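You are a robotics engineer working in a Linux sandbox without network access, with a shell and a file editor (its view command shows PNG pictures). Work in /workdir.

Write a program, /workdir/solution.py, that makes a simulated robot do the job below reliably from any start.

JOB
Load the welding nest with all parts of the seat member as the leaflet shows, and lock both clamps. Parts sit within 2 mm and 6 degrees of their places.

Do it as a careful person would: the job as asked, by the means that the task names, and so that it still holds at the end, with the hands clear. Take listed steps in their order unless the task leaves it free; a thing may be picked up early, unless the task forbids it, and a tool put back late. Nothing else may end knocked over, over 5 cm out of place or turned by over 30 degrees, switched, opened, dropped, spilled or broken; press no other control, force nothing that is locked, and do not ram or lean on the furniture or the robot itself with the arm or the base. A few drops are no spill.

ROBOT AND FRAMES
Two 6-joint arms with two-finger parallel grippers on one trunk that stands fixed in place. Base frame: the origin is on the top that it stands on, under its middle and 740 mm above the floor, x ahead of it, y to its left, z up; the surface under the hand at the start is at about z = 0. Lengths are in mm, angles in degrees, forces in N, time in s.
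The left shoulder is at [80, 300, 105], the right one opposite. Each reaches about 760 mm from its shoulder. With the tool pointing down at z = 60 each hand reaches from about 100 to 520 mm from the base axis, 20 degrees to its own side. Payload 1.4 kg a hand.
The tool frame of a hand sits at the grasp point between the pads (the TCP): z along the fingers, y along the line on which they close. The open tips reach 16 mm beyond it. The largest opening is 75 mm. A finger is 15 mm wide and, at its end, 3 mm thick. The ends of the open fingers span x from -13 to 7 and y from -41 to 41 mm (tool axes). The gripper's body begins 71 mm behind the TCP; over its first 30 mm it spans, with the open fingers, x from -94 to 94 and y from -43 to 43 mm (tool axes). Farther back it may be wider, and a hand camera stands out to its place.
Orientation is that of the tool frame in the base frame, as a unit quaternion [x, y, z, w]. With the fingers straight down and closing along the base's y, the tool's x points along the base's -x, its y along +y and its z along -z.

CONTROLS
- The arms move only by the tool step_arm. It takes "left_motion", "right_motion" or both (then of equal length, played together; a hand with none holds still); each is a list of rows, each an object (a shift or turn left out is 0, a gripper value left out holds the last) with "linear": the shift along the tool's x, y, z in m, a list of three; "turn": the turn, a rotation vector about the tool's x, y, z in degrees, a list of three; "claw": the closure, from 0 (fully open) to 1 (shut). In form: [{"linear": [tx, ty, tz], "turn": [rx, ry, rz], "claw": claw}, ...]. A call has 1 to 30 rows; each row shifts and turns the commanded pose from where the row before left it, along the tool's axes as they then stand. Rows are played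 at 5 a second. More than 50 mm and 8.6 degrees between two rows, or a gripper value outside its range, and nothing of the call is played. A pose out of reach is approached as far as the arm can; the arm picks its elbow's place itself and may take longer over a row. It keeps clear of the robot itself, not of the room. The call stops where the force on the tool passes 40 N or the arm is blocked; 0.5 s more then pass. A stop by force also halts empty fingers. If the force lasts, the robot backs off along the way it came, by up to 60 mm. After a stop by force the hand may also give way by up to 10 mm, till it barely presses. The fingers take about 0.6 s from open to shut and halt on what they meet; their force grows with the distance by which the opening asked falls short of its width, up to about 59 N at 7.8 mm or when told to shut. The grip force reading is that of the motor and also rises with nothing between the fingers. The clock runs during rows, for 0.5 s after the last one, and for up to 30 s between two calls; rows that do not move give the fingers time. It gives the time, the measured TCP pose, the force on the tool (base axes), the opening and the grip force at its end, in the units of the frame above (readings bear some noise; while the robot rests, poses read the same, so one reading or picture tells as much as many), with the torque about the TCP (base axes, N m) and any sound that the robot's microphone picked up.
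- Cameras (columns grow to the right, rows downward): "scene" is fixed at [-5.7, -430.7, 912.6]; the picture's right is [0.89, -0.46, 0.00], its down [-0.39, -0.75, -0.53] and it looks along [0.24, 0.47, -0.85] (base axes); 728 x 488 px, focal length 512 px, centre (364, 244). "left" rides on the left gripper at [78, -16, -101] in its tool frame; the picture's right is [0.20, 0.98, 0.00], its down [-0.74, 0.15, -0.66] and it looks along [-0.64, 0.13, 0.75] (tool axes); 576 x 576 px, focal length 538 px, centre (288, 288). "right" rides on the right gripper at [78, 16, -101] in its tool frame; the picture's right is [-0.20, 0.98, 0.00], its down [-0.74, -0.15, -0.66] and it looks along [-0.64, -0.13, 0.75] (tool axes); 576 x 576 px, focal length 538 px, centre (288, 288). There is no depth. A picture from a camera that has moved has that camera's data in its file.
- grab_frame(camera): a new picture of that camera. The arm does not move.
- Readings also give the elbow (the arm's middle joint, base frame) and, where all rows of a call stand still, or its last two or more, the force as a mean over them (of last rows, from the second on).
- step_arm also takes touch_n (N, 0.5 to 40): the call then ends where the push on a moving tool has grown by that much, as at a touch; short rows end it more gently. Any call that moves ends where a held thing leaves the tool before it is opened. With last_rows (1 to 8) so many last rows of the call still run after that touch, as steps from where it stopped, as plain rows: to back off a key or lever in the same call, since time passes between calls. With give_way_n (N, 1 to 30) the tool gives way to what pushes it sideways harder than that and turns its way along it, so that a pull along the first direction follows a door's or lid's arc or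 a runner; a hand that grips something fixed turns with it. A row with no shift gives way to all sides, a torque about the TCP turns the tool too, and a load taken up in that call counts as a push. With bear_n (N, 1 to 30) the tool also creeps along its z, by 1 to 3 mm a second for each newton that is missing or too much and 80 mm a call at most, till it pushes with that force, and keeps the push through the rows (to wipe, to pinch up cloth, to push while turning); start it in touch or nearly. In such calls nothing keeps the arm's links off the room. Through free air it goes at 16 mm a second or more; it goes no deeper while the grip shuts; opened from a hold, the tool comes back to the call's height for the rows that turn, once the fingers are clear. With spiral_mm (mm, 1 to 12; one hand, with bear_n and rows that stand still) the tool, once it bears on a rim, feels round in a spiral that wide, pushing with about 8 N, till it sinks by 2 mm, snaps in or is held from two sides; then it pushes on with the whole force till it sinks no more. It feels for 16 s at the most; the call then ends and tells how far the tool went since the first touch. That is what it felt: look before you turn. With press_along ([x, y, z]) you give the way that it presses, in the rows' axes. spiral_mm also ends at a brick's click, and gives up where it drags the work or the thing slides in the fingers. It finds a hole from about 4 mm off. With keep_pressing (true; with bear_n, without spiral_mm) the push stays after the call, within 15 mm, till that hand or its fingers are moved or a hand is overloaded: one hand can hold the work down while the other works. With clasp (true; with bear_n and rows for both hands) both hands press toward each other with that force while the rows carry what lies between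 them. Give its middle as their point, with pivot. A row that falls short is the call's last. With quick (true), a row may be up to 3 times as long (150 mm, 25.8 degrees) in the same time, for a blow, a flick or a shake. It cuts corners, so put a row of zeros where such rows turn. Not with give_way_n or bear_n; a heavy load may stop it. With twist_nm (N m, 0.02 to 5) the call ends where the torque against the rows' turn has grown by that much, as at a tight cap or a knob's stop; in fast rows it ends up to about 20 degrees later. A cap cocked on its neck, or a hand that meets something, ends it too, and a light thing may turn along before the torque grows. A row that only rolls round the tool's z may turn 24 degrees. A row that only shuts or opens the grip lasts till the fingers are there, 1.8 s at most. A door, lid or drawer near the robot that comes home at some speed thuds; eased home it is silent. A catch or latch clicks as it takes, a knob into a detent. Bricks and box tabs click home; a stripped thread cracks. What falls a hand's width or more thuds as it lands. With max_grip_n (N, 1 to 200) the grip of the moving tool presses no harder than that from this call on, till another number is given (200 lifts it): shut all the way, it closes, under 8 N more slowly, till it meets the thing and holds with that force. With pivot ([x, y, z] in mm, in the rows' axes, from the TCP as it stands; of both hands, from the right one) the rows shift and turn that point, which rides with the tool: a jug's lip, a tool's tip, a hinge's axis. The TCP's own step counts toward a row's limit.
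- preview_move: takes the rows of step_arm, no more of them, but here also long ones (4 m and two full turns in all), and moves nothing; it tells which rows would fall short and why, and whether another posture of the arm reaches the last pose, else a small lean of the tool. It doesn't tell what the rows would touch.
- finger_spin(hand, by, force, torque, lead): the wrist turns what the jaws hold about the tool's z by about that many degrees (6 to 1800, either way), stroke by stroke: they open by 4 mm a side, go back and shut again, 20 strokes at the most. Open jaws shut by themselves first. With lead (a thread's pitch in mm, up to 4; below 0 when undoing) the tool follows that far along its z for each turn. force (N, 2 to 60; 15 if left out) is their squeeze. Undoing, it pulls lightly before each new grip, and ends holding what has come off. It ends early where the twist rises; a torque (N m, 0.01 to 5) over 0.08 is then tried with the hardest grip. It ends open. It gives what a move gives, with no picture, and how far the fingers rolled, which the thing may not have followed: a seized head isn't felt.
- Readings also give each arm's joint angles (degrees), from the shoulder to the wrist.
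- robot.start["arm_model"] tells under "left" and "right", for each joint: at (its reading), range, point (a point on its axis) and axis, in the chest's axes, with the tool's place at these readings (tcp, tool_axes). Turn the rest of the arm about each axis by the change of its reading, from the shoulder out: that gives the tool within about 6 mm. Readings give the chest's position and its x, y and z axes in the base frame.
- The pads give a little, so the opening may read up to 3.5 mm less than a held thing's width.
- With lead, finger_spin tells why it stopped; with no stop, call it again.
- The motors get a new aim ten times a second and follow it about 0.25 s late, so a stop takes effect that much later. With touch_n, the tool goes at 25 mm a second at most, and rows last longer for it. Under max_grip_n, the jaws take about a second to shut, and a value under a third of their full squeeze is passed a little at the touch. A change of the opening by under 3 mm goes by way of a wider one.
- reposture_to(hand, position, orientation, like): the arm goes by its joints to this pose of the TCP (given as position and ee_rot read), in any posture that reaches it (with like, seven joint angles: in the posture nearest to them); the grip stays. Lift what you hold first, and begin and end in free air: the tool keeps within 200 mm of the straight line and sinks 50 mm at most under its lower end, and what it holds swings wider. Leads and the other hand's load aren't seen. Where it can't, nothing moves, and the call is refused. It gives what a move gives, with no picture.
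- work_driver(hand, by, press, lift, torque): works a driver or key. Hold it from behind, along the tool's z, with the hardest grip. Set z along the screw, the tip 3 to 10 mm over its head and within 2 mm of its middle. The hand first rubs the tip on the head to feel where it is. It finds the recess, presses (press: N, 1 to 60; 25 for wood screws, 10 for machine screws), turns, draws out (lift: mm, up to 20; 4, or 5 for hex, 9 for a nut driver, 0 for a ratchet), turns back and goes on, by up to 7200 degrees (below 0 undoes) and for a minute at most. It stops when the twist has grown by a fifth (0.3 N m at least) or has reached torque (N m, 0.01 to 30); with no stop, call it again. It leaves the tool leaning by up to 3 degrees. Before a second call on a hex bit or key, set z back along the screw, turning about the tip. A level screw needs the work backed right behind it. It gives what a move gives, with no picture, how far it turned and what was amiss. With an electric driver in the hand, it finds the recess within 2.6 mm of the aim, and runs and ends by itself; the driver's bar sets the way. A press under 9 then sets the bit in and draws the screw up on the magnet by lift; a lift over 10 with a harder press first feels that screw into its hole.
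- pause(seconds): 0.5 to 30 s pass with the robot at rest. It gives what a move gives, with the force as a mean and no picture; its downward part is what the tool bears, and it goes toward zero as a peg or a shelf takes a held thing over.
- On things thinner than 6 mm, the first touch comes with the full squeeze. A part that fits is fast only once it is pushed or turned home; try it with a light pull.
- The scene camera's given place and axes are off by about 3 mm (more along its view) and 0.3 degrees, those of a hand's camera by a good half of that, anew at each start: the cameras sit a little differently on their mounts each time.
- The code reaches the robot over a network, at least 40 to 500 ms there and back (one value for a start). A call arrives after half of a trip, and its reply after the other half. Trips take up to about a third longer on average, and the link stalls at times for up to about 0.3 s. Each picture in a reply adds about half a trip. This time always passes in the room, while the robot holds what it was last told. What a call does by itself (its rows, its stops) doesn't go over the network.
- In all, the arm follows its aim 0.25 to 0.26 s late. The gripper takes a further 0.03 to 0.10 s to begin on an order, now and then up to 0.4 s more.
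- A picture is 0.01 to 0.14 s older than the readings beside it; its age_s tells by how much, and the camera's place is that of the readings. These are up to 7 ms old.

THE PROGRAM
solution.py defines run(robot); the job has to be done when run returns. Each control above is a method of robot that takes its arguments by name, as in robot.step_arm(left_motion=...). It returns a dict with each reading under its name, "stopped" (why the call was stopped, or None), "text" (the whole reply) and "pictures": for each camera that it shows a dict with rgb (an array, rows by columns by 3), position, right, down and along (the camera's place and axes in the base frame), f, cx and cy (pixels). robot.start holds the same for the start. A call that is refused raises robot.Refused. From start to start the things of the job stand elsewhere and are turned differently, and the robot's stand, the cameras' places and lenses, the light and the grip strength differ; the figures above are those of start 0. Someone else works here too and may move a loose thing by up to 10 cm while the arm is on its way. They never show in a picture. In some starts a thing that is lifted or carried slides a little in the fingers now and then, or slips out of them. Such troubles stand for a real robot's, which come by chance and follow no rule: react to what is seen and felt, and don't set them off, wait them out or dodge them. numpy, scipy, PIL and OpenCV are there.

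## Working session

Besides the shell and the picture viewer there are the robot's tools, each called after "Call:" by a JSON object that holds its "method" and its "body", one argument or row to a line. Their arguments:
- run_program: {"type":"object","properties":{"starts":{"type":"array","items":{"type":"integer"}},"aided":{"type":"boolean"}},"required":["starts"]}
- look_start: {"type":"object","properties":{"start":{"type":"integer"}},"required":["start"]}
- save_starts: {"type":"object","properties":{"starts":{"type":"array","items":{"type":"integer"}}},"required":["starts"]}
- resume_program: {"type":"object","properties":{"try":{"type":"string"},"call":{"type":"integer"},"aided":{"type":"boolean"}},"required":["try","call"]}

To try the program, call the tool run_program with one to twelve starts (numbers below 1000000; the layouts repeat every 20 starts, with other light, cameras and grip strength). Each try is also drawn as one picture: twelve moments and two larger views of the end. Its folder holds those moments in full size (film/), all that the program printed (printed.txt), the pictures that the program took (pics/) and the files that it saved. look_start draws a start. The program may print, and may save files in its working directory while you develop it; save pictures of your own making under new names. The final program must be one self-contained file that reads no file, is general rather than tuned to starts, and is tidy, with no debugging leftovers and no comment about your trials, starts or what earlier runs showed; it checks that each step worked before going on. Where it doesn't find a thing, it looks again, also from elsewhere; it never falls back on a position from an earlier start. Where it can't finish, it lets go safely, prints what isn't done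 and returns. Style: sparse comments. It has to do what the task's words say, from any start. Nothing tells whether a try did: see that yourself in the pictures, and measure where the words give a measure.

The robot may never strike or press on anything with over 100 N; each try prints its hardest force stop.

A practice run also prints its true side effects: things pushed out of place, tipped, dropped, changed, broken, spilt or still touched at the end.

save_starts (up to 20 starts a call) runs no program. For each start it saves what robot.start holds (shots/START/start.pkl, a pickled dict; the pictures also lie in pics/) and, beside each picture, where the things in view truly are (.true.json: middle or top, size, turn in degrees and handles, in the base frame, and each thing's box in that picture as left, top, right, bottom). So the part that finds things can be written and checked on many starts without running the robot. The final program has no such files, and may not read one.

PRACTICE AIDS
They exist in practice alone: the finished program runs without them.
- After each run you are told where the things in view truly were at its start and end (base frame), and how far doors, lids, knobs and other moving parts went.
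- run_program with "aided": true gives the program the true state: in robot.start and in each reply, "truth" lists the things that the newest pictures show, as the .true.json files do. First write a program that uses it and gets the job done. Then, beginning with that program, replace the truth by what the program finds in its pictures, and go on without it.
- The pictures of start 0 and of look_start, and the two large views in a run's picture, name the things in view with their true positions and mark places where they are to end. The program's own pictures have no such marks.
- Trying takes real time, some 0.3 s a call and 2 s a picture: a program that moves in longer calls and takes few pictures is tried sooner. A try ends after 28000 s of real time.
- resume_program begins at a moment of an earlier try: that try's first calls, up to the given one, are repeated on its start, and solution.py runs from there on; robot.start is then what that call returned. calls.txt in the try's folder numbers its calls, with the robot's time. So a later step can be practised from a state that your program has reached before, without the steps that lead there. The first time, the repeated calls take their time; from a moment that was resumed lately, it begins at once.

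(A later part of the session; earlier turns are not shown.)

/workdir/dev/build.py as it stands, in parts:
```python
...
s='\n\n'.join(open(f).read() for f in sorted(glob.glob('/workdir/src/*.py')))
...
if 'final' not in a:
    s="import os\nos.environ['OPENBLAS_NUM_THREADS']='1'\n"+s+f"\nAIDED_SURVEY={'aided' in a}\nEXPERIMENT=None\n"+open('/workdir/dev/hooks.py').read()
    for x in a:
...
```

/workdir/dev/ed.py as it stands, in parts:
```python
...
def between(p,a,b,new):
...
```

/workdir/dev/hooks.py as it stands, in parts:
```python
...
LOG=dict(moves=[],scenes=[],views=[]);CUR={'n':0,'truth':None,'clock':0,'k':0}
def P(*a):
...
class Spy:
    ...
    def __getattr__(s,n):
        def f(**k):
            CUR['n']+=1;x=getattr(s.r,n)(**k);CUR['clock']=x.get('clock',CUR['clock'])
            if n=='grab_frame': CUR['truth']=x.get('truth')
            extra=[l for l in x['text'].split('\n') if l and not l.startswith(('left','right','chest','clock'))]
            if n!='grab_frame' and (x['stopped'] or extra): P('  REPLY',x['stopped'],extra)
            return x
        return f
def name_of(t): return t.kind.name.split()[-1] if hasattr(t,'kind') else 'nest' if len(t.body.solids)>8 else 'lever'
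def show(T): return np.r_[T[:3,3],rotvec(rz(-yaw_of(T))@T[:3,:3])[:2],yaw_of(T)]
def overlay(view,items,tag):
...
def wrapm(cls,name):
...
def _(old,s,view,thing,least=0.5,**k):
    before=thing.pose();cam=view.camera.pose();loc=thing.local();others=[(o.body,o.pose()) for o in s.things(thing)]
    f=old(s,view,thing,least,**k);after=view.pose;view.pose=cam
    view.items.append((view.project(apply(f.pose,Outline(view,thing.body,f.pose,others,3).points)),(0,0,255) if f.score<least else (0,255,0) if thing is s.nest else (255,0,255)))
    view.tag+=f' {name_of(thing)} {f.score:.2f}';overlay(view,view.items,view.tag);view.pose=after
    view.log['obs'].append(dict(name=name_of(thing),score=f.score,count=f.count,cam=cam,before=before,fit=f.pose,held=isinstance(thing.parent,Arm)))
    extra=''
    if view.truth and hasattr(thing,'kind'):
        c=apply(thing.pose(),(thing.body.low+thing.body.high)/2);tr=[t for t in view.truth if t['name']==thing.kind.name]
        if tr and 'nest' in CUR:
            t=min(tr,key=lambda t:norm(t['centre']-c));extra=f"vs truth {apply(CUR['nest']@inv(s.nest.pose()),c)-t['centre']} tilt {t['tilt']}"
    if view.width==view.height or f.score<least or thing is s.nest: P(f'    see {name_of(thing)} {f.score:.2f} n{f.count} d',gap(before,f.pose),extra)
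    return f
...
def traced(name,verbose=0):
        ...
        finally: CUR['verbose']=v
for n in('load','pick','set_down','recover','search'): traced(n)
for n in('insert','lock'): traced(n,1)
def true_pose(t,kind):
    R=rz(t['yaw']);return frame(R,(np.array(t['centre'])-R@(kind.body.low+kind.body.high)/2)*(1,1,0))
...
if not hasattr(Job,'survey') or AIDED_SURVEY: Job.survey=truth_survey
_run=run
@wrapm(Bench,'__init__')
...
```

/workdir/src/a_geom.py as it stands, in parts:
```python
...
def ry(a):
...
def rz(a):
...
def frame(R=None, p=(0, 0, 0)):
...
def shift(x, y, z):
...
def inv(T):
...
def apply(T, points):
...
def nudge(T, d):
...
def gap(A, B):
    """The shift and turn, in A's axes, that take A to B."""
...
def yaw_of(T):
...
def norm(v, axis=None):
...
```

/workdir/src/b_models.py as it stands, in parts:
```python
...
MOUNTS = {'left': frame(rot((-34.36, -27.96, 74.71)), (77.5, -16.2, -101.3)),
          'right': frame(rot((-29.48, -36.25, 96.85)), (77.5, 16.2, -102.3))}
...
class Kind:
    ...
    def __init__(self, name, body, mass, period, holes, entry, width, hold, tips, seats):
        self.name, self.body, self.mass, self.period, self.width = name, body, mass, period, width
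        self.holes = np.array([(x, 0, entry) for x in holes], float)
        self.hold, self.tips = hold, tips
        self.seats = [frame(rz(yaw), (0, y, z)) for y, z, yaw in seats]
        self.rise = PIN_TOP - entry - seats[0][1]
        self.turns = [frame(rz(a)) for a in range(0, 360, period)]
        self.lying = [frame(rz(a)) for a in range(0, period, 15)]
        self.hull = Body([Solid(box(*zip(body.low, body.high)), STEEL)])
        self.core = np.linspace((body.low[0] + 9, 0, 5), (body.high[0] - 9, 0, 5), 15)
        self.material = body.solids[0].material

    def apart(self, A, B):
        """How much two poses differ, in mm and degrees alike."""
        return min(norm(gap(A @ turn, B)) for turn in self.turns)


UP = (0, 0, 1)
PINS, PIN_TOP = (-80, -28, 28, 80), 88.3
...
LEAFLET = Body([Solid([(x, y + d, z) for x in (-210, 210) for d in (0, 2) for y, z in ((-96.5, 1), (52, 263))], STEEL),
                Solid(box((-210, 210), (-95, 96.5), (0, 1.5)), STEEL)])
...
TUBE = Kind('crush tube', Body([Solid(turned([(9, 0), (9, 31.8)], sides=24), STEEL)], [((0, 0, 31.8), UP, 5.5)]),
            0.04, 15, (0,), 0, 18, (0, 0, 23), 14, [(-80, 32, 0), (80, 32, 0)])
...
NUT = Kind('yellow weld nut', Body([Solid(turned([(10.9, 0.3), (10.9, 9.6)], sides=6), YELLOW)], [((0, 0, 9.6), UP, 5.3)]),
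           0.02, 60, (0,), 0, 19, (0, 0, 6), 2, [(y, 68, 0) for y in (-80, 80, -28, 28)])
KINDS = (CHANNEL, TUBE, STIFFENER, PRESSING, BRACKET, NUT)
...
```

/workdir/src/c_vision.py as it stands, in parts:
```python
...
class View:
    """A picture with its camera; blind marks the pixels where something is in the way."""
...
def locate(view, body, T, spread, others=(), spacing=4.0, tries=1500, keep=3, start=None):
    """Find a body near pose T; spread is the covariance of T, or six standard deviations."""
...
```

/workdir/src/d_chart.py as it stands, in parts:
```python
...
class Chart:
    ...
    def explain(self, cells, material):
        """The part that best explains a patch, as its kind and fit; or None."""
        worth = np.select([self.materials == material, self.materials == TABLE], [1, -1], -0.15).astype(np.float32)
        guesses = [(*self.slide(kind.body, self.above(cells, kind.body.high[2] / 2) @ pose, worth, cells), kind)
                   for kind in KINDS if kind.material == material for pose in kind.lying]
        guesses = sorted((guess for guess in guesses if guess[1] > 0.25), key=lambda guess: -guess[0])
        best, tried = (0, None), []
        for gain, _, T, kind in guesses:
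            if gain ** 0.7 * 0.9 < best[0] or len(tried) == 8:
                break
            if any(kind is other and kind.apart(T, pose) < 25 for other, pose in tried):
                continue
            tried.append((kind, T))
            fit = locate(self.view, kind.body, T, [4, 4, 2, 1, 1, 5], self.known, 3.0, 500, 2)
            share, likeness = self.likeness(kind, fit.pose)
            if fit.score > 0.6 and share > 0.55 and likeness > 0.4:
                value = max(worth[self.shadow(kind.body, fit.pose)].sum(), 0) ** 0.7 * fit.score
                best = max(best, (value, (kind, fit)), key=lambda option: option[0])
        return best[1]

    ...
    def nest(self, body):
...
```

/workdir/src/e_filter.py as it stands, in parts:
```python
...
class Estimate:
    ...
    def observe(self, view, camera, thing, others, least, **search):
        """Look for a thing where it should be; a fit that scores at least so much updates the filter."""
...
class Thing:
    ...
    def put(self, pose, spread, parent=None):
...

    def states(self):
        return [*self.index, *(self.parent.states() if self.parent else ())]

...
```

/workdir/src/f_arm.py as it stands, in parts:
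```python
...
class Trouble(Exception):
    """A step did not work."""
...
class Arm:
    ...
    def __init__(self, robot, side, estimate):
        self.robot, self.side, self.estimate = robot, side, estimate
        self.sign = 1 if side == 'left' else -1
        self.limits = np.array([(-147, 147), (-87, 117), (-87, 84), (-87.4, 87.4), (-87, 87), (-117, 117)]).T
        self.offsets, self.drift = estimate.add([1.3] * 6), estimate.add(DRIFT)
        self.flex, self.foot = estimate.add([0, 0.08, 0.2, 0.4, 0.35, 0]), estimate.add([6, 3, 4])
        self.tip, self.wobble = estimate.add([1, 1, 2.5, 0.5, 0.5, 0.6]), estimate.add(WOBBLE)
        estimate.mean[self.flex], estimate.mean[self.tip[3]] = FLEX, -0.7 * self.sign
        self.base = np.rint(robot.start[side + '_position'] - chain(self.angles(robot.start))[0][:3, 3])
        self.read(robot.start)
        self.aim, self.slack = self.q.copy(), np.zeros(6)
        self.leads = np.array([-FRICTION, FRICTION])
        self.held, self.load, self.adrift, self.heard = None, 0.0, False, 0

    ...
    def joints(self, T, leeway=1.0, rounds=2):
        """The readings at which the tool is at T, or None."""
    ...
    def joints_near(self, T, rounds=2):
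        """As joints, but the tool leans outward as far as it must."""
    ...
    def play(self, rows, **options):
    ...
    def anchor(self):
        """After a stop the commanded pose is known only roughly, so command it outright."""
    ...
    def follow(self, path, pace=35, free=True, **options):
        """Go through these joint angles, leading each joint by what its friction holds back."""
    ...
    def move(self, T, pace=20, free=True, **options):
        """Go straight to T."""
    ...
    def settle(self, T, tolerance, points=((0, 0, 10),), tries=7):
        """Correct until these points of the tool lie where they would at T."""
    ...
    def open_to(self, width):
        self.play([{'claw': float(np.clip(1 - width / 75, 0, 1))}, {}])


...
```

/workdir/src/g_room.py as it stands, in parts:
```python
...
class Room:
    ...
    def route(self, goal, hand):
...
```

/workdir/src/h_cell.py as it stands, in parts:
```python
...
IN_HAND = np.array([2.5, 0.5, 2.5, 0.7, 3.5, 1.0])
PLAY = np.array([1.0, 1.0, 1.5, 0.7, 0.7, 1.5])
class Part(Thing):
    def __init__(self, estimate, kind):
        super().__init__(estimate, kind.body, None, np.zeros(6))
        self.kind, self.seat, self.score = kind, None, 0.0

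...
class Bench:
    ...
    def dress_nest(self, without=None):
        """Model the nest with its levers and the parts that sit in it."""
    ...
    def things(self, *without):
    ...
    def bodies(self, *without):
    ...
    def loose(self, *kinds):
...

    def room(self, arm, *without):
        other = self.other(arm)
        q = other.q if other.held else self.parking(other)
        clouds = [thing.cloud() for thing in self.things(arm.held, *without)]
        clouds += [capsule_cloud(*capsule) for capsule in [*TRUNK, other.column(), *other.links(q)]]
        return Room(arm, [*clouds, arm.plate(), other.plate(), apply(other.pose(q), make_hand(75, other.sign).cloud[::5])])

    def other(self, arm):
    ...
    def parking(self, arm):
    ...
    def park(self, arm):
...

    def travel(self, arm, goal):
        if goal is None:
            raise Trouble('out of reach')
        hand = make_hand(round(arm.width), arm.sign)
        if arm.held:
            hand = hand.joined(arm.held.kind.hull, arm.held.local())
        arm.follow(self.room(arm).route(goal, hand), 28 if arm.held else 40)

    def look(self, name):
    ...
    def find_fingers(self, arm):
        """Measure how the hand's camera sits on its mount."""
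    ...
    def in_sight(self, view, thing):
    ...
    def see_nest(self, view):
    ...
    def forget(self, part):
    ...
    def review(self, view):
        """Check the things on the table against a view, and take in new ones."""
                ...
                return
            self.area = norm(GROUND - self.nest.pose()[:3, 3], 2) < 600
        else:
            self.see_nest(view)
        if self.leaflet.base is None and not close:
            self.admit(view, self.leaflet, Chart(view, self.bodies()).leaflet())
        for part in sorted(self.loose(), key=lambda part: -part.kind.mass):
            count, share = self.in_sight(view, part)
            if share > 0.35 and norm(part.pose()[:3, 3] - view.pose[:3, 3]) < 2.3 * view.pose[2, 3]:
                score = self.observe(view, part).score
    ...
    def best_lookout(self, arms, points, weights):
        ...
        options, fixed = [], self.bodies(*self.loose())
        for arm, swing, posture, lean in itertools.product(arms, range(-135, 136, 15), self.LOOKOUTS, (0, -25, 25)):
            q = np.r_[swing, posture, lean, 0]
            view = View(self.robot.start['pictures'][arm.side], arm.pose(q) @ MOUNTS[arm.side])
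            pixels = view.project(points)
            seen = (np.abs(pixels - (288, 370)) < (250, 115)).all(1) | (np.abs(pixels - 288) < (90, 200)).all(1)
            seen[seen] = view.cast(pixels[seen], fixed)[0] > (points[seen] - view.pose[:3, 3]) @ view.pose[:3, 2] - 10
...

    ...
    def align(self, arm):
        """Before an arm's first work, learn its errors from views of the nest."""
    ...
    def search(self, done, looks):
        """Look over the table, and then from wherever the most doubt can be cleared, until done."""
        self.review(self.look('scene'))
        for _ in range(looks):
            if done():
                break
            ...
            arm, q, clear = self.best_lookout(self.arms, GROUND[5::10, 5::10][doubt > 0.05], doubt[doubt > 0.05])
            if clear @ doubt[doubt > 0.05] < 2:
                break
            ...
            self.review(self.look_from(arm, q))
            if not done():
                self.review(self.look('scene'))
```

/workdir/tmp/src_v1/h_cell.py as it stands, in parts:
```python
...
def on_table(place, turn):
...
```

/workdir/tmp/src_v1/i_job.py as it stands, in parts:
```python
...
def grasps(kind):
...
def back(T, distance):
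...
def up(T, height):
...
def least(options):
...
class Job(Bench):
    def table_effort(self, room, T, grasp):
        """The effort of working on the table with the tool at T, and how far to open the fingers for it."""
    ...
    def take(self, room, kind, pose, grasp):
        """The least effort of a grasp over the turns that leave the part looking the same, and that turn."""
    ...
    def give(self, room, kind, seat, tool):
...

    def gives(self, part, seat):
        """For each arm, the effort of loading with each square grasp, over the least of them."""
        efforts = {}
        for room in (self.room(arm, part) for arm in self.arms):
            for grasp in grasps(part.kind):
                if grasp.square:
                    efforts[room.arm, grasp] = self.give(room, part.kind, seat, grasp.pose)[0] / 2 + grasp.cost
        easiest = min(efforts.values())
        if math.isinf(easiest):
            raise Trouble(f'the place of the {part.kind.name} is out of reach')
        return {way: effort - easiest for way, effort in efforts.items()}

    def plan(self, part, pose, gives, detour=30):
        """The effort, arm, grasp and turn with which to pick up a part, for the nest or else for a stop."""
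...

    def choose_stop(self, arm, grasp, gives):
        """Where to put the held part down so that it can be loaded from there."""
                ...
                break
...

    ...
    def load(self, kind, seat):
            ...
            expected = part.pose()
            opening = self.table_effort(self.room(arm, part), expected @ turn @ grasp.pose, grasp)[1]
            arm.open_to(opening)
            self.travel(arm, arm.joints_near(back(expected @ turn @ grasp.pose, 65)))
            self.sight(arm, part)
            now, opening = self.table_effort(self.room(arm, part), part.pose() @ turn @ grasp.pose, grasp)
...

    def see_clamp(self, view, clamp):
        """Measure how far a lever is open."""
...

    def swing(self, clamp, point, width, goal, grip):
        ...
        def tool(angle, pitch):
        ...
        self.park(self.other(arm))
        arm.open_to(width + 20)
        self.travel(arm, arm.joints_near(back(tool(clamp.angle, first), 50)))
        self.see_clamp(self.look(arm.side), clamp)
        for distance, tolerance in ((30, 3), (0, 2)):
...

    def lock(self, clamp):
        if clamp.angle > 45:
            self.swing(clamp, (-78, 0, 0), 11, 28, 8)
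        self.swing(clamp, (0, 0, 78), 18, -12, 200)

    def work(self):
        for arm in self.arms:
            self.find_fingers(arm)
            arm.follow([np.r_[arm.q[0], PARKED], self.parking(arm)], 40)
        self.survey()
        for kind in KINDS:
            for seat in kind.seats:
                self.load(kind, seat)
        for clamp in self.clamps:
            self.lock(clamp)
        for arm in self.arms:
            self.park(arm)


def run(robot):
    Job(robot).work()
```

```bash
cd /workdir; python3 - <<'E'
import sys;sys.path.insert(0,'/workdir/dev');from ed import *
sub('h_cell.py',"(np.abs(pixels - (288, 370)) < (250, 115)).all(1) | (np.abs(pixels - 288) < (90, 200)).all(1)","(np.abs(pixels - (288, 130)) < (255, 100)).all(1) | (np.abs(pixels - 288) < (110, 200)).all(1)",
"if share > 0.35 and norm(","if (share > 0.35 or count > 120) and norm(",
"""        for arm, swing, posture, lean in itertools.product(arms, range(-135, 136, 15), self.LOOKOUTS, (0, -25, 25)):
            q = np.r_[swing, posture, lean, 0]
            view = View(self.robot.start['pictures'][arm.side], arm.pose(q) @ MOUNTS[arm.side])
""","""        view = View(self.robot.start['pictures']['left'])
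        for arm, swing, posture, lean in itertools.product(arms, range(-135, 136, 15), self.LOOKOUTS, (0, -25, 25)):
            q = np.r_[swing, posture, lean, 0]
            view.pose = arm.pose(q) @ MOUNTS[arm.side]
""")
sub('e_filter.py',"    def states(self):","""    def loosen(self, spread):
        self.estimate.covariance[self.index, self.index] += np.square(spread)

    def states(self):""")
between('i_job.py',"    def choose_stop","    def see_clamp",'''    def choose_stop(self, arm, gives):
        """Where to put the held part down so that it can be loaded from there."""
        part, room, best = arm.held, self.room(arm), (math.inf, None)
        grasp = copy.copy(arm.grasp)
        grasp.pose = inv(part.local())
        for count, (risk, pose) in enumerate(self.free_places(part, arm, min(gives, key=gives.get)[0])):
            effort, turn = self.take(room, part.kind, pose, grasp)
            if effort + risk < best[0]:
                onward = min(self.plan(part, pose, gives, math.inf)[0], 200)
                best = least([best, (effort + risk + onward, pose @ turn)])
            if best[0] < 8 + count or count > 80:
                break
        if best[1] is None:
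            raise Trouble(f'no room to put the {part.kind.name} down')
        return best[1]

    def free_places(self, part, first, second):
        """Poses on the table with the risk that it is not bare there, the handiest for both arms first."""
        cloud = self.room(first, part).cloud
        cloud = cloud[cloud[:, 2] < 200]
        grid = np.array(list(itertools.product(range(100, 520, 20), range(-660, 661, 20))), float)
        gaps = cKDTree(cloud[:, :2]).query(grid)[0]
        tall = cKDTree(cloud[cloud[:, 2] > 50, :2]).query(grid)[0]
        risks = cv2.blur(np.where(self.area, 200.0 * (self.doubt > 0), 2000), (30, 30))

        def risk(points):
            return ndimage.map_coordinates(risks, ((points[:, :2] - CORNER) / CELL).T, order=0, cval=2000)

        cost = sum(((norm(grid - arm.base[:2], 1) - 300) / 60) ** 2 for arm in (first, second))
        cost += 250 / (gaps + 1) + 400 / (tall + 1) + norm(grid - part.pose()[:2, 3], 1) / 300 + risk(grid) / 10
        tried = []
        for x, y in grid[np.argsort(cost)][:500]:
            for yaw in range(0, part.kind.period, 30):
                pose = frame(rz(yaw), (x, y, 0))
                flat = apply(inv(pose), cloud * (1, 1, 0) + (0, 0, 5))
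                fresh = all(norm(np.subtract((x, y, 2 * yaw), old)) > 55 for old in tried)
                if fresh and part.kind.hull.distance(flat).min() > 18:
                    tried.append((x, y, 2 * yaw))
                    yield risk(apply(pose, part.kind.core)).mean(), pose

    def sight(self, arm, part):
        view = self.look(arm.side)
        self.see_nest(view)
        count, share = self.in_sight(view, part)
        if count > 25 and self.observe(view, part).score < 0.45 and (share > 0.6 or count > 200):
            raise Trouble(f'the {part.kind.name} is not where it was')

    def fetch(self, kind, seat):
        """Pick up the handiest loose part of a kind."""
        self.search(lambda: all(sum(part.kind is k for part in self.parts) >= len(k.seats) for k in KINDS), 8)
        if not self.loose(kind):
            self.doubt, self.phantoms = self.doubt + 0.3 * self.area, []
            self.search(lambda: self.loose(kind), 25)
        if not self.loose(kind):
            raise Trouble(f'no {kind.name} is to be found')
        options = []
        for part in self.loose(kind):
            effort, *way = self.plan(part, part.pose(), self.gives(kind, seat))
            options.append((effort + 15 * part.failures - 30 * part.score, effort, part, *way))
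        _, effort, part, arm, grasp, turn = least(options)
        if arm is None:
            self.forget(part)
            raise Trouble(f'the {kind.name} cannot be grasped')
        self.align(arm)
        self.park(self.other(arm))
        expected = part.pose()
        self.travel(arm, arm.joints_near(back(expected @ turn @ grasp.pose, 65)), grasp.opening)
        part.loosen(on_table(6, 4 * (kind is not TUBE)))
        self.review(self.look(arm.side))
        now, opening = self.table_effort(self.room(arm, part), part.pose() @ turn @ grasp.pose, grasp)
        if part not in self.parts or norm(gap(expected, part.pose())) > 30 or now > effort + 15:
            raise Trouble(f'the {kind.name} is not where it was')
        part.failures += 1
        self.pick(arm, part, turn, grasp, opening)
        part.failures = -10

    def pick(self, arm, part, turn, grasp, opening):
        kind = part.kind
        arm.open_to(opening)
        for distance, tolerance in ((grasp.headroom, 2.5), (3, 1.5)):
            T = back(part.pose() @ turn @ grasp.pose, distance)
            arm.move(T, 15)
            arm.settle(T, tolerance)
            self.sight(arm, part)
        arm.settle(part.pose() @ turn @ grasp.pose, 0.8 if kind is NUT else 1.2)
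        local = inv(arm.pose()) @ part.pose() @ turn
        arm.open_to(0)
        if not max(0.3, grasp.width - 6) < arm.width < grasp.width + (3 if grasp.square else 12):
            arm.open_to(opening)
            raise Trouble(f'the fingers missed the {kind.name}')
        part.put(local, IN_HAND, arm)
        arm.held, arm.load, arm.grasp = part, kind.mass, grasp
        arm.move(back(arm.pose(), 60), 15)
        self.check_hold(arm, IN_HAND if grasp.square else np.array([3, 3, 3, 6, 6, 6]))

    def check_hold(self, arm, spread=IN_HAND):
        """Measure how the part lies in the fingers, in which it may have slid."""
        part, view = arm.held, self.look(arm.side)
        local, others = part.local(), self.bodies(part)
        slides = np.diag([6 + part.body.high[0] / 6, 0, 6, 0, 12, 0])
        ways = np.array([100 * gap(local, nudge(np.eye(4), slide / 100) @ local) for slide in slides])
        near = locate(view, part.body, part.pose(), spread, others)
        far = locate(view, part.body, part.pose(), ways.T @ ways + np.diag(spread ** 2), others, tries=5000, keep=5)
        fit = far if far.score > near.score + 0.04 else near
        part.put(inv(arm.pose()) @ fit.pose if fit is far and fit.score > 0.47 else local, spread, arm)
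        if self.observe(view, part, 0.47, start=fit.pose).score < 0.47:
            raise Trouble(f'the {part.kind.name} is not seen in the fingers')
        return self.see_nest(view)

    def let_go(self, arm, width, parent=None):
        part, pose = arm.held, arm.held.pose()
        arm.held, arm.load = None, 0.0
        if parent:
            part.put(inv(parent.pose()) @ pose, PLAY, parent)
        else:
            part.put(frame(rz(yaw_of(pose)), pose[:3, 3] * (1, 1, 0)), on_table(3, 3))
        arm.open_to(width)

    def set_down(self, arm, pose):
        part = arm.held
        self.travel(arm, arm.joints_near(back(pose @ inv(part.local()), 60)))
        self.check_hold(arm)
        T = pose @ inv(part.local())
        arm.move(up(T, 8), 15)
        arm.settle(up(T, 6), 2.5, apply(part.local(), part.kind.hull.points))
        arm.move(up(T, -1), 5, False)
        self.let_go(arm, arm.width + 22)
        arm.move(back(T, 65))

    def insert(self, arm, seat):
        part = arm.held
        kind = part.kind

        def goal(height):
            shy = np.interp(height - kind.rise, (8, 16), (0, -3))
            return self.nest.pose() @ shift(shy, 0, height) @ seat @ inv(part.local())

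        def holes():
            return apply(part.local(), kind.holes)

        def height():
            return (apply(inv(self.nest.pose() @ seat) @ part.pose(), kind.holes) - kind.holes)[:, 2].mean()

        def check():
            self.check_hold(arm)
            if arm.joints(goal(0), 0.5) is None or arm.joints(goal(kind.rise), 0.5) is None:
                raise Trouble(f'the {kind.name} lies awkwardly in the fingers')

        self.travel(arm, arm.joints_near(goal(PIN_TOP + 22 - seat[2, 3])))
        check()
        for _ in range(4):
            arm.follow([arm.joints_near(goal(kind.rise + above)) for above in (18, 9)], 12)
            arm.settle(goal(kind.rise + 7), 2.0, holes())
            check()
            arm.settle(goal(kind.rise + 4), 0.9, holes(), 10)
            level = kind.rise + 4
            while level > -2:
                level = max(-2, level - (4 if level > kind.rise - 12 else 10))
                arm.move(goal(level), 8, level > kind.rise - 2)
                if height() > level + 7:
                    break
            if height() < 2.5:
                self.let_go(arm, kind.width + 8, self.nest)
                self.leave_nest(arm, PIN_TOP + 15 - seat[2, 3])
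                return
        raise Trouble(f'the {kind.name} does not go onto the pins')

    def leave_nest(self, arm, height):
        """Rise with the hand leaning away from the clamps' pads."""
        tips = frame(self.nest.pose()[:3, :3], apply(arm.pose(), (0, 0, 8)))
        path = [tips @ frame(ry(-4), (x, 0, z)) @ inv(tips) @ arm.pose() for x, z in ((-1, 14), (-3, 28), (-10, height))]
        arm.follow([arm.joints_near(T) for T in path], 12)

    def check_seat(self, arm, part, seat):
        view = self.look(arm.side)
        part.put(seat, PLAY, self.nest)
        self.see_nest(view)
        self.observe(view, part)
        part.seat = seat
        self.dress_nest()

    def deliver(self, arm, seat):
        """Load the held part if it is well held for that, else put it down for another grasp."""
        part, gives = arm.held, self.gives(arm.held.kind, seat)
        if gives.get((arm, arm.grasp), math.inf) < 30 + arm.grasp.cost:
            effort, target = self.give(self.room(arm), part.kind, seat, inv(part.local()))
            if effort < math.inf:
                arm.grasp = copy.copy(arm.grasp)
                self.insert(arm, target)
                self.check_seat(arm, part, seat)
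                return
        self.set_down(arm, self.choose_stop(arm, gives))

    def recover(self):
        """Get the hands clear after a step went wrong, and notice a lost part."""
        for arm in self.arms:
            with contextlib.suppress(Trouble):
                if arm.held:
                    arm.play([{}] * 5)
                    if arm.width < max(0.3, arm.grasp.width - 11):
                        self.forget(arm.held)
                        arm.held, arm.load = None, 0.0
                if arm.adrift or arm.pose()[2, 3] < 65:
                    arm.move(back(arm.pose(), 45), 15, False)
                if arm.adrift:
                    arm.anchor()

    def persist(self, step, done, tries):
        trouble = Trouble('too many tries')
        for _ in range(tries):
            try:
                step()
            except Trouble as error:
                trouble = error
                self.recover()
            if done():
                return
        raise trouble

    def load(self, kind, seat):
        def step():
            holding = [arm for arm in self.arms if arm.held]
            return self.deliver(holding[0], seat) if holding else self.fetch(kind, seat)

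        self.persist(step, lambda: any(part.seat is seat for part in self.parts), 16)

''')
sub('i_job.py','''    def gives(self, part, seat):''','''    def gives(self, kind, seat):''',"(self.room(arm, part) for arm in self.arms):\n            for grasp in grasps(part.kind):","(self.room(arm) for arm in self.arms):\n            for grasp in grasps(kind):",
"self.give(room, part.kind, seat, grasp.pose)[0] / 2","self.give(room, kind, seat, grasp.pose)[0] / 2","the place of the {part.kind.name}","the place of the {kind.name}")
sub('h_cell.py',"self.kind, self.seat, self.score = kind, None, 0.0","self.kind, self.seat, self.score, self.failures = kind, None, 0.0, 0",
"""    def travel(self, arm, goal):
        if goal is None:
            raise Trouble('out of reach')
""","""    def travel(self, arm, goal, opening=75):
        if goal is None:
            raise Trouble('out of reach')
        if arm.width > opening + 3:
            arm.open_to(opening)
""","""        q = other.q if other.held else self.parking(other)
        clouds = [thing.cloud() for thing in self.things(arm.held, *without)]""","""        q = other.q if now else self.parking(other)
        clouds = [thing.cloud() for thing in self.things(arm.held, other.held, *without)]""","def room(self, arm, *without):","def room(self, arm, *without, now=False):","self.room(arm).route(","self.room(arm, now=True).route(")
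sub('i_job.py',"""        self.travel(arm, arm.joints_near(back(expected @ turn @ grasp.pose, 65)), grasp.opening)
""","""        opening = self.table_effort(self.room(arm, part), expected @ turn @ grasp.pose, grasp)[1]
        self.travel(arm, arm.joints_near(back(expected @ turn @ grasp.pose, 65)), opening)
        arm.open_to(opening)
""","""        arm.open_to(width + 20)
        self.travel(arm, arm.joints_near(back(tool(clamp.angle, first), 50)))
""","""        self.travel(arm, arm.joints_near(back(tool(clamp.angle, first), 50)), width + 20)
        arm.open_to(width + 20)
""")
sub('f_arm.py',"self.held, self.load, self.adrift, self.heard = None, 0.0, False, 0","self.held, self.grasp, self.load, self.adrift, self.heard = None, None, 0.0, False, 0",
"        self.play([{'claw': float(np.clip(1 - width / 75, 0, 1))}, {}])","        if abs(width - self.width) > 2:\n            self.play([{'claw': float(np.clip(1 - width / 75, 0, 1))}, {}])")
between('i_job.py',"    def lock(self","",'''    def lock(self, clamp):
        def step():
            if clamp.angle > 45:
                self.swing(clamp, (-78, 0, 0), 11, 28, 8)
            else:
                self.swing(clamp, (0, 0, 78), 18, -12, 200)

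        self.persist(step, lambda: clamp.angle < 5, 7)

    def survey(self):
        for arm in self.arms:
            self.find_fingers(arm)
        self.review(self.look('scene'))
        for arm in self.arms:
            self.park(arm)
        self.search(lambda: self.nest.base is not None, 12)
        if self.nest.base is None:
            raise Trouble('the nest is not to be found')

    def work(self):
        self.survey()
        for kind in KINDS:
            for seat in kind.seats:
                self.load(kind, seat)
        for clamp in self.clamps:
            self.lock(clamp)
        for arm in self.arms:
            self.park(arm)


def run(robot):
    Job(robot).work()
''')
H='/workdir/dev/hooks.py'
between(H,"def true_pose","_run=run",'''@wrapm(Bench,'review')
def _(old,s,view):
    before=list(s.parts);old(s,view);overlay(view,view.items,view.tag)
    new=[p for p in s.parts if p not in before];gone=[p for p in before if p not in s.parts]
    f=lambda ps:' '.join(f'{name_of(p)}({p.pose()[0,3]:.0f},{p.pose()[1,3]:.0f};{p.score:.2f})' for p in ps)
    P('  review',view.log['name'],'NEW '+f(new) if new else '','GONE '+f(gone) if gone else '',[sum(p.kind is k for p in s.parts) for k in KINDS],f'doubt {s.doubt.sum()/100:.0f}')
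@wrapm(Job,'check_hold')
def _(old,s,arm,*a):
    part=arm.held;before=part.local()
    try: return old(s,arm,*a)
    finally:
        d=gap(before,part.local())
        if norm(d[:3])>5 or norm(d[3:5])>5: P('  SLID',name_of(part),d)
@wrapm(Job,'check_seat')
def _(old,s,arm,part,seat):
    try: return old(s,arm,part,seat)
    finally: P('  SEAT',name_of(part),gap(seat,part.local()))
''')
sub(H,"for n in('load','pick','set_down','recover','search'): traced(n)","for n in('load','fetch','deliver','pick','set_down','recover','swing'): traced(n)",
"'nest' if len(t.body.solids)>8 else 'lever'","'nest' if len(t.body.solids)>8 else 'leaflet' if t.body is LEAFLET else 'lever'",
"if view.width==view.height or f.score<least or thing is s.nest:","if view.width==view.height or f.score<least:","P('  REPLY',x['stopped'],extra)","P('  REPLY',extra)")
E
python3 dev/build.py
```

```text
1776 lines
```

Call:
{"method": "run_program", "body": {
  "starts": [1],
  "aided": true
}}

```text
start 1: the program ran to its end; ended at 4397 s after 1601 calls; force stops 0; side effects: none; picture: runs/015_start1/film.png
truly, at the start (base frame, mm): narrow channel middle [157.0, 126.0, 9.0], turned -106.0 degrees; short stiffener middle [487.0, 292.0, 16.0], turned 59.0 degrees; flanged pressing middle [339.0, 395.0, 18.0], turned -119.0 degrees; crush tube middle [330.0, -363.0, 16.0], turned -161.0 degrees; seat bracket middle [175.0, -139.0, 15.0], turned -16.0 degrees; crush tube middle [300.0, -158.0, 16.0], turned 85.0 degrees; seat bracket middle [184.0, -226.0, 15.0], turned 167.0 degrees; yellow weld nut middle [434.0, -174.0, 5.0], turned -119.0 degrees; yellow weld nut middle [442.0, -373.0, 5.0], turned 114.0 degrees; yellow weld nut middle [471.0, -307.0, 5.0],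 turned -153.0 degrees; red nest clamp middle [417.0, 104.0, 106.0], turned to 98.0 degrees (shut -3.0, open 98.0); orange nest clamp middle [417.0, -4.0, 106.0], turned to 98.0 degrees (shut -3.0, open 98.0); leaflet middle [720.0, 123.0, 133.0], turned -95.0 degrees
truly, at the end (base frame, mm): narrow channel middle [315.0, 50.0, 39.0], turned -90.0 degrees; short stiffener middle [487.0, 292.0, 16.0], turned 59.0 degrees; flanged pressing middle [339.0, 395.0, 18.0], turned -119.0 degrees; crush tube middle [272.0, -502.0, 9.0], turned 115.0 degrees; seat bracket middle [175.0, -139.0, 15.0], turned -16.0 degrees; crush tube middle [315.0, -30.0, 48.0], turned -51.0 degrees; seat bracket middle [184.0, -226.0, 15.0], turned 167.0 degrees; yellow weld nut middle [434.0, -174.0, 5.0], turned -119.0 degrees; yellow weld nut middle [442.0, -373.0, 5.0], turned 114.0 degrees; yellow weld nut middle [471.0, -307.0, 5.0], turned -153.0 degrees
truly, parts that move: red nest clamp turns from -3 (shut) to 98 (open) degrees: 98 at the start, 98 to 98 on the way, 98 at the end; orange nest clamp turns from -3 (shut) to 98 (open) degrees: 98 at the start, 98 to 98 on the way, 98 at the end
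EXC 1601 Trouble('the crush tube is not where it was')
```

```bash
cd /workdir; grep -v " at \[\|settle" runs/015_start1/log.txt | cut -c1-330 | sed -n '1,16p'; echo ...;  grep -v " at \[\|settle" runs/015_start1/log.txt | cut -c1-400 | grep -B22 -A14 -m1 REPLY
```

```text
[3 t0 c4]   review scene NEW nut(433,-176;0.73) nut(470,-310;0.85) nut(442,-375;0.77) pressing(338,395;0.87) channel(156,126;0.85) bracket(169,-138;0.80) bracket(186,-228;0.82) tube(328,-365;0.76) tube(299,-158;0.77)  [1, 2, 0, 1, 2, 3] doubt 1265
[6 t13 c6]   review scene NEW stiffener(487,292;0.81)  [1, 2, 1, 1, 2, 3] doubt 1010
[6 t13 c6] LOAD narrow channel 
[6 t13 c6] FETCH narrow channel 
[7 t13 c7]   review scene NEW nut(470,-310;0.77) GONE nut(470,-310;0.73) [1, 2, 1, 1, 2, 3] doubt 1005
[9 t22 c8]     see nest 0.62 n885 d [ 5.2 -4.4  3.7  1.4 -0.4 -2.2] 
[11 t26 c8]     see nest 0.70 n195 d [-4.   3.1 -8.4 -0.   1.6  0.4] 
[11 t26 c8]     see pressing 0.74 n87 d [-2.4 -4.4  0.1 -0.2  0.4 -0.9] vs truth [0.2 0.5 0.1] tilt 0
[11 t26 c8]     see channel 0.75 n88 d [-2.   0.6  1.2 -0.1  0.1 -0.3] vs truth [-1.1 -0.6 -0.1] tilt 0
[11 t26 c9]   review right   [1, 2, 1, 1, 2, 3] doubt 899
[12 t26 c10]   review scene   [1, 2, 1, 1, 2, 3] doubt 896
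[16 t42 c11]     see nest 0.59 n958 d [-2.3  5.7 -5.1  1.7  0.  -2.4] 
[18 t47 c12]     see bracket 0.85 n102 d [ 8.6 -2.1  3.4 -0.9 -0.5 -0.3] vs truth [-1.7  0.2 -0. ] tilt 0
[18 t47 c12]     see bracket 0.65 n54 d [ 0.  -0.2 -0.2  0.3 -0.4 -0.3] vs truth [-1.9 -0.7  0. ] tilt 0
[18 t47 c12]   review left   [1, 2, 1, 1, 2, 3] doubt 807
[19 t47 c14]   review scene NEW nut(470,-311;0.77) nut(434,-176;0.80) GONE nut(433,-177;0.75) nut(471,-311;0.71) [1, 2, 1, 1, 2, 3] doubt 801
...
```

```bash
cd /workdir; grep -v " at \[\|settle\|see \|review scene  \|review left  \|review right  " runs/015_start1/log.txt | cut -c1-170 | sed -n '7,48p'; tail -1 runs/015_start1/log.txt | cut -c1-40; ls -la --time-style=full-iso runs/015_start1/ | head -12
```

```text
[23 t68 c15]   review right NEW nut(479,8;0.80)  [1, 2, 1, 1, 2, 4] doubt 737
[23 t68 c15]   plan channel [155.9 124.4   0.   -0.    0.   74.2] 1 left (0, 0, 16, 0) q [-59.1 -14.4  50.6  44.  -10.2  47.6] give 0
[28 t87 c16] PICK left    
[35 t97 c17]     width 43.3
[37 t100 c17] DELIVER left 
[37 t100 c17] INSERT left 
[55 t126 c19]   SEAT channel [-0.4 -0.6 -1.4 -1.   0.7  0.1]
[55 t126 c19] LOAD crush tube 
[55 t126 c19] FETCH crush tube 
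[56 t126 c22]   plan tube [ 328.4 -364.9   -0.    -0.    -0.     0.1] 1 right (0, 0, -8, 0) q [-28.4   6.4  31.6  52.4   8.4  79.4] give 0
[56 t126 c24]   plan tube [ 299.3 -159.2   -0.    -0.    -0.    -0. ] 1 right (0, 0, -8, 0) q [ 43.9   5.   33.2  52.4  -7.6 -88.1] give 0
[61 t149 c25] PICK right    
[68 t157 c25]     width 17.0
[70 t160 c25]   SLID tube [ 22.1  -1.3  -8.1   0.1 -29.3   0.2]
[70 t160 c25] DELIVER right 
[70 t160 c27] INSERT right 
[128 t247 c30]   TROUBLE in insert : the crush tube does not go onto the pins
[128 t247 c30]   TROUBLE in deliver : the crush tube does not go onto the pins
[128 t247 c30] RECOVER
[129 t248 c30] DELIVER right 
[129 t248 c32]   stop [ 280. -500.    0.    0.    0. -150.]
[129 t248 c32] SET_DOWN right 
[137 t273 c33] FETCH crush tube 
[159 t334 c42]   review scene NEW nut(443,-377;0.70) GONE nut(441,-377;0.67) [1, 1, 1, 1, 2, 4] doubt 548
[176 t384 c52]   review scene NEW nut(470,-310;0.79) GONE nut(471,-311;0.71) [1, 1, 1, 1, 2, 4] doubt 447
[176 t384 c54]   plan tube [ 299.2 -159.9   -0.    -0.     0.    -0. ] 1 right (0, 0, -8, 0) q [15.7  7.6 30.4 53.   8.6 78.6] give 0
[179 t395 c55] PICK right    
[186 t404 c55]     width 16.6
[188 t406 c55] DELIVER right 
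[188 t406 c58] INSERT right 
[208 t441 c59]   SEAT tube [-0.1  0.4 -1.1  0.4 -0.3  0. ]
[208 t441 c59] LOAD crush tube 
[208 t441 c59] FETCH crush tube 
[215 t463 c63]   review scene NEW nut(471,-311;0.85) GONE nut(470,-310;0.79) [1, 1, 1, 1, 2, 4] doubt 428
[222 t479 c67]   review scene NEW nut(433,-177;0.74) nut(470,-310;0.79) GONE nut(433,-176;0.70) nut(471,-311;0.66) [1, 1, 1, 1, 2, 4] doubt 398
[225 t486 c68]   review scene NEW nut(470,-310;0.85) nut(442,-376;0.71) GONE nut(442,-377;0.64) nut(470,-309;0.77) [1, 1, 1, 1, 2, 4] doubt 385
[228 t491 c70]   review scene NEW nut(432,-175;0.84) GONE nut(433,-177;0.59) [1, 1, 1, 1, 2, 4] doubt 376
[236 t510 c73]   review scene NEW nut(432,-176;0.73) GONE nut(433,-176;0.70) [1, 1, 1, 1, 2, 4] doubt 355
[251 t562 c79]   review scene NEW nut(434,-177;0.76) GONE nut(433,-176;0.67) [1, 1, 1, 1, 2, 4] doubt 597
[256 t581 c81]   review scene NEW nut(433,-176;0.76) GONE nut(434,-177;0.72) [1, 1, 1, 1, 2, 4] doubt 562
[259 t589 c82]   review scene NEW nut(434,-176;0.77) GONE nut(433,-177;0.68) [1, 1, 1, 1, 2, 4] doubt 539
[280 t641 c89]   review scene NEW nut(471,-311;0.79) GONE nut(471,-310;0.72) [1, 1, 1, 1, 2, 4] doubt 456
[1601 t4397 c866] right offsets [ 0.3  0
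total 37600
drwxr-xr-x  5 agent agent     4096 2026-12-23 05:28:06.583495710 +0000 .
drwxr-xr-x 31 agent agent     4096 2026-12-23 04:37:20.295632515 +0000 ..
-rw-r--r--  1 agent agent    36799 1970-01-01 00:00:00.000000000 +0000 calls.txt
drwxr-xr-x  2 agent agent     4096 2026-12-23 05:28:06.359495720 +0000 film
-rw-r--r--  1 agent agent  1408267 1970-01-01 00:00:00.000000000 +0000 film.png
-rw-r--r--  1 agent agent 36735009 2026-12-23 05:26:47.047499282 +0000 log.pkl
-rw-r--r--  1 agent agent   120515 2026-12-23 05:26:46.919899460 +0000 log.txt
drwxr-xr-x  2 agent agent    20480 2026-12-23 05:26:46.767499294 +0000 ov
drwxr-xr-x  2 agent agent    61440 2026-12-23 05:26:46.602465131 +0000 pics
-rw-r--r--  1 agent agent       55 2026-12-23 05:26:46.918809872 +0000 printed.txt
-rw-r--r--  1 agent agent    86500 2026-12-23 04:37:20.304293949 +0000 solution.py
```

```bash
cd /workdir; R=runs/015_start1; awk -F'[[ ]' '$2>=59 && $2<=140' $R/log.txt | grep "see tube\|width" | cut -c1-170; ls $R/ov | awk -F. '$1>=59 && $1<=136' | tr '\n' ' '; python3 dev/mont.py tmp/m.png 3 0.9 0 $(ls $R/ov | sort -n | awk -F. -v R=$R '$1>=64 && $1<=80 {print R"/ov/"$0}' | head -6)
```

```text
[61 t149 c24]     see tube 0.76 n94 d [ 0.3  1.1 -3.1  0.3  1.4 -0.2] vs truth [ 0.2 -0.1 -0.1] tilt 0
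[63 t151 c25]     see tube 0.66 n119 d [ 0.  -0.9 -2.9  0.1  0.1  0.1] vs truth [ 0.6 -0.4 -0.1] tilt 0
[66 t155 c25]     see tube 0.63 n140 d [ 0.4  0.6  0.8  0.3 -0.  -0.2] vs truth [ 0.6 -0.2 -0.1] tilt 0
[68 t157 c25]     width 17.0
[70 t160 c25]     see tube 0.80 n62 d [ 0.1 -0.2 -0.5 -0.3 -0.2 -0. ] vs truth [ -4.3 -13.5 -10.9] tilt 1
[73 t175 c28]     see tube 0.84 n57 d [-0.  -0.  -0.6 -0.2 -0.  -0.1] vs truth [ -6.9   2.5 -15.3] tilt 29
[77 t180 c28]     see tube 0.83 n62 d [-0.  -0.3 -0.2 -0.6  0.1 -0.2] vs truth [ -5.9   3.3 -17.5] tilt 29
[87 t193 c28]     see tube 0.87 n60 d [ 0.  -0.2  0.2 -0.6 -0.  -0.1] vs truth [ -4.3   2.2 -17.7] tilt 29
[103 t214 c29]     see tube 0.82 n63 d [ 0.1 -0.2 -0.6 -0.5 -0.2 -0.1] vs truth [ -6.1   2.9 -16.6] tilt 29
[117 t232 c30]     see tube 0.84 n60 d [ 0.2 -0.  -0.4 -0.2 -0.3 -0. ] vs truth [ -6.3   3.5 -17.6] tilt 29
[132 t263 c33]     see tube 0.75 n62 d [ 0.1  0.  -0.  -0.1 -0.1 -0.1] vs truth [ -6.4  -0.5 -18. ] tilt 30
[138 t273 c33]     see tube 0.49 n13 d [ 11.3  45.2 -52.2   3.7  -0.8  -0.1] vs truth [7.8 5.6 7. ] tilt 90
061.jpg 063.jpg 066.jpg 070.jpg 073.jpg 077.jpg 087.jpg 103.jpg 117.jpg 132.jpg 
```

View /workdir/tmp/m.png

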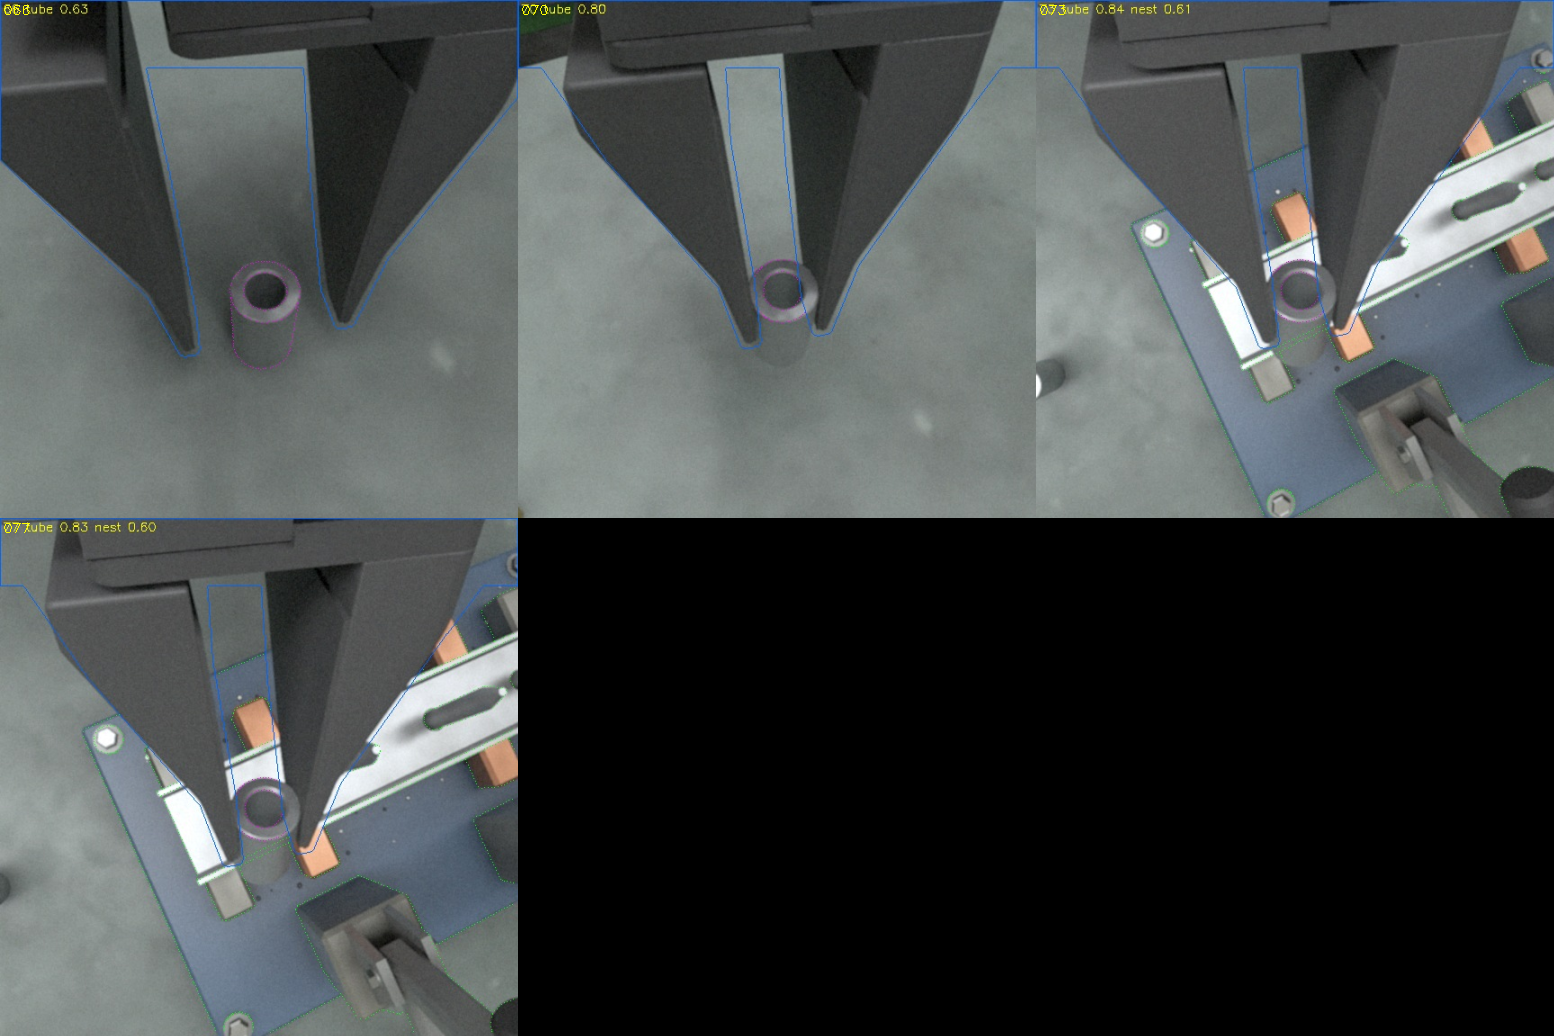

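```bash
cd /workdir; python3 - <<'E'
import sys;sys.path.insert(0,'/workdir/dev');from ed import *
between('i_job.py',"        near = locate(view, part.body","        if self.observe(view, part, 0.47",'''        wide = ways.T @ ways + np.diag(spread ** 2)
        fit = locate(view, part.body, part.pose(), spread, others)
        far = locate(view, part.body, part.pose(), wide, others, tries=5000, keep=5)
        slide = gap(part.pose(), far.pose)
        merit = far.score * min(1, far.count / (fit.count + 1)) ** 0.5 - 0.015 * slide @ np.linalg.solve(wide, slide)
        if far.score > 0.5 and (merit > fit.score + 0.03 or fit.score < 0.45):
            fit, local = far, inv(arm.pose()) @ far.pose
        part.put(local, spread, arm)
''')
between('b_models.py',"    def apart","UP = (0",'''    def apart(self, A, B):
        """About how far the part's ends lie apart in two poses."""
        return min(norm(d[:3]) + math.radians(norm(d[3:])) * self.reach for d in (gap(A @ turn, B) for turn in self.turns))


''')
sub('b_models.py',"        self.material = body.solids[0].material","        self.material, self.reach = body.solids[0].material, body.high[0]")
sub('d_chart.py',"[4, 4, 2, 1, 1, 5], self.known","[4, 4, 2, 1, 1, 4 + 200 / kind.reach], self.known","kind.apart(T, pose) < 25","kind.apart(T, pose) < 12 + kind.reach / 5")
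sub('i_job.py',"6 + part.body.high[0] / 6","6 + part.kind.reach / 6")
sub('h_cell.py',"        for _ in range(looks):\n","        for count in range(looks):\n","            if not done():\n","            if not done() and count % 3 == 0:\n","doubt[doubt > 0.05] < 2:","doubt[doubt > 0.05] < 25 / looks:")
H='/workdir/dev/hooks.py'
sub(H,"            CUR['n']+=1;x=","            if CUR['n']>900 or len(LOG['views'])>210 or CUR['k']>22: raise SystemError('dev limit')\n            CUR['n']+=1;x=",
"    before=list(s.parts);old(s,view)","    CUR['k']+=1;before=list(s.parts);old(s,view)","    part=arm.held;before=part.local()","    CUR['k']=0;part=arm.held;before=part.local()",
"dict(name=name_of(thing),score=f.score,","dict(name=name_of(thing),score=f.score,share=f.share,")
E
rm -rf runs/015_start1/pics/[3-9][0-9][0-9]_* runs/015_start1/pics/1[0-9][0-9][0-9]_* runs/015_start1/log.pkl; python3 dev/build.py; df -h . | tail -1
```

```text
1781 lines
/dev/vda        252G  2.6G   79G   4% /
```

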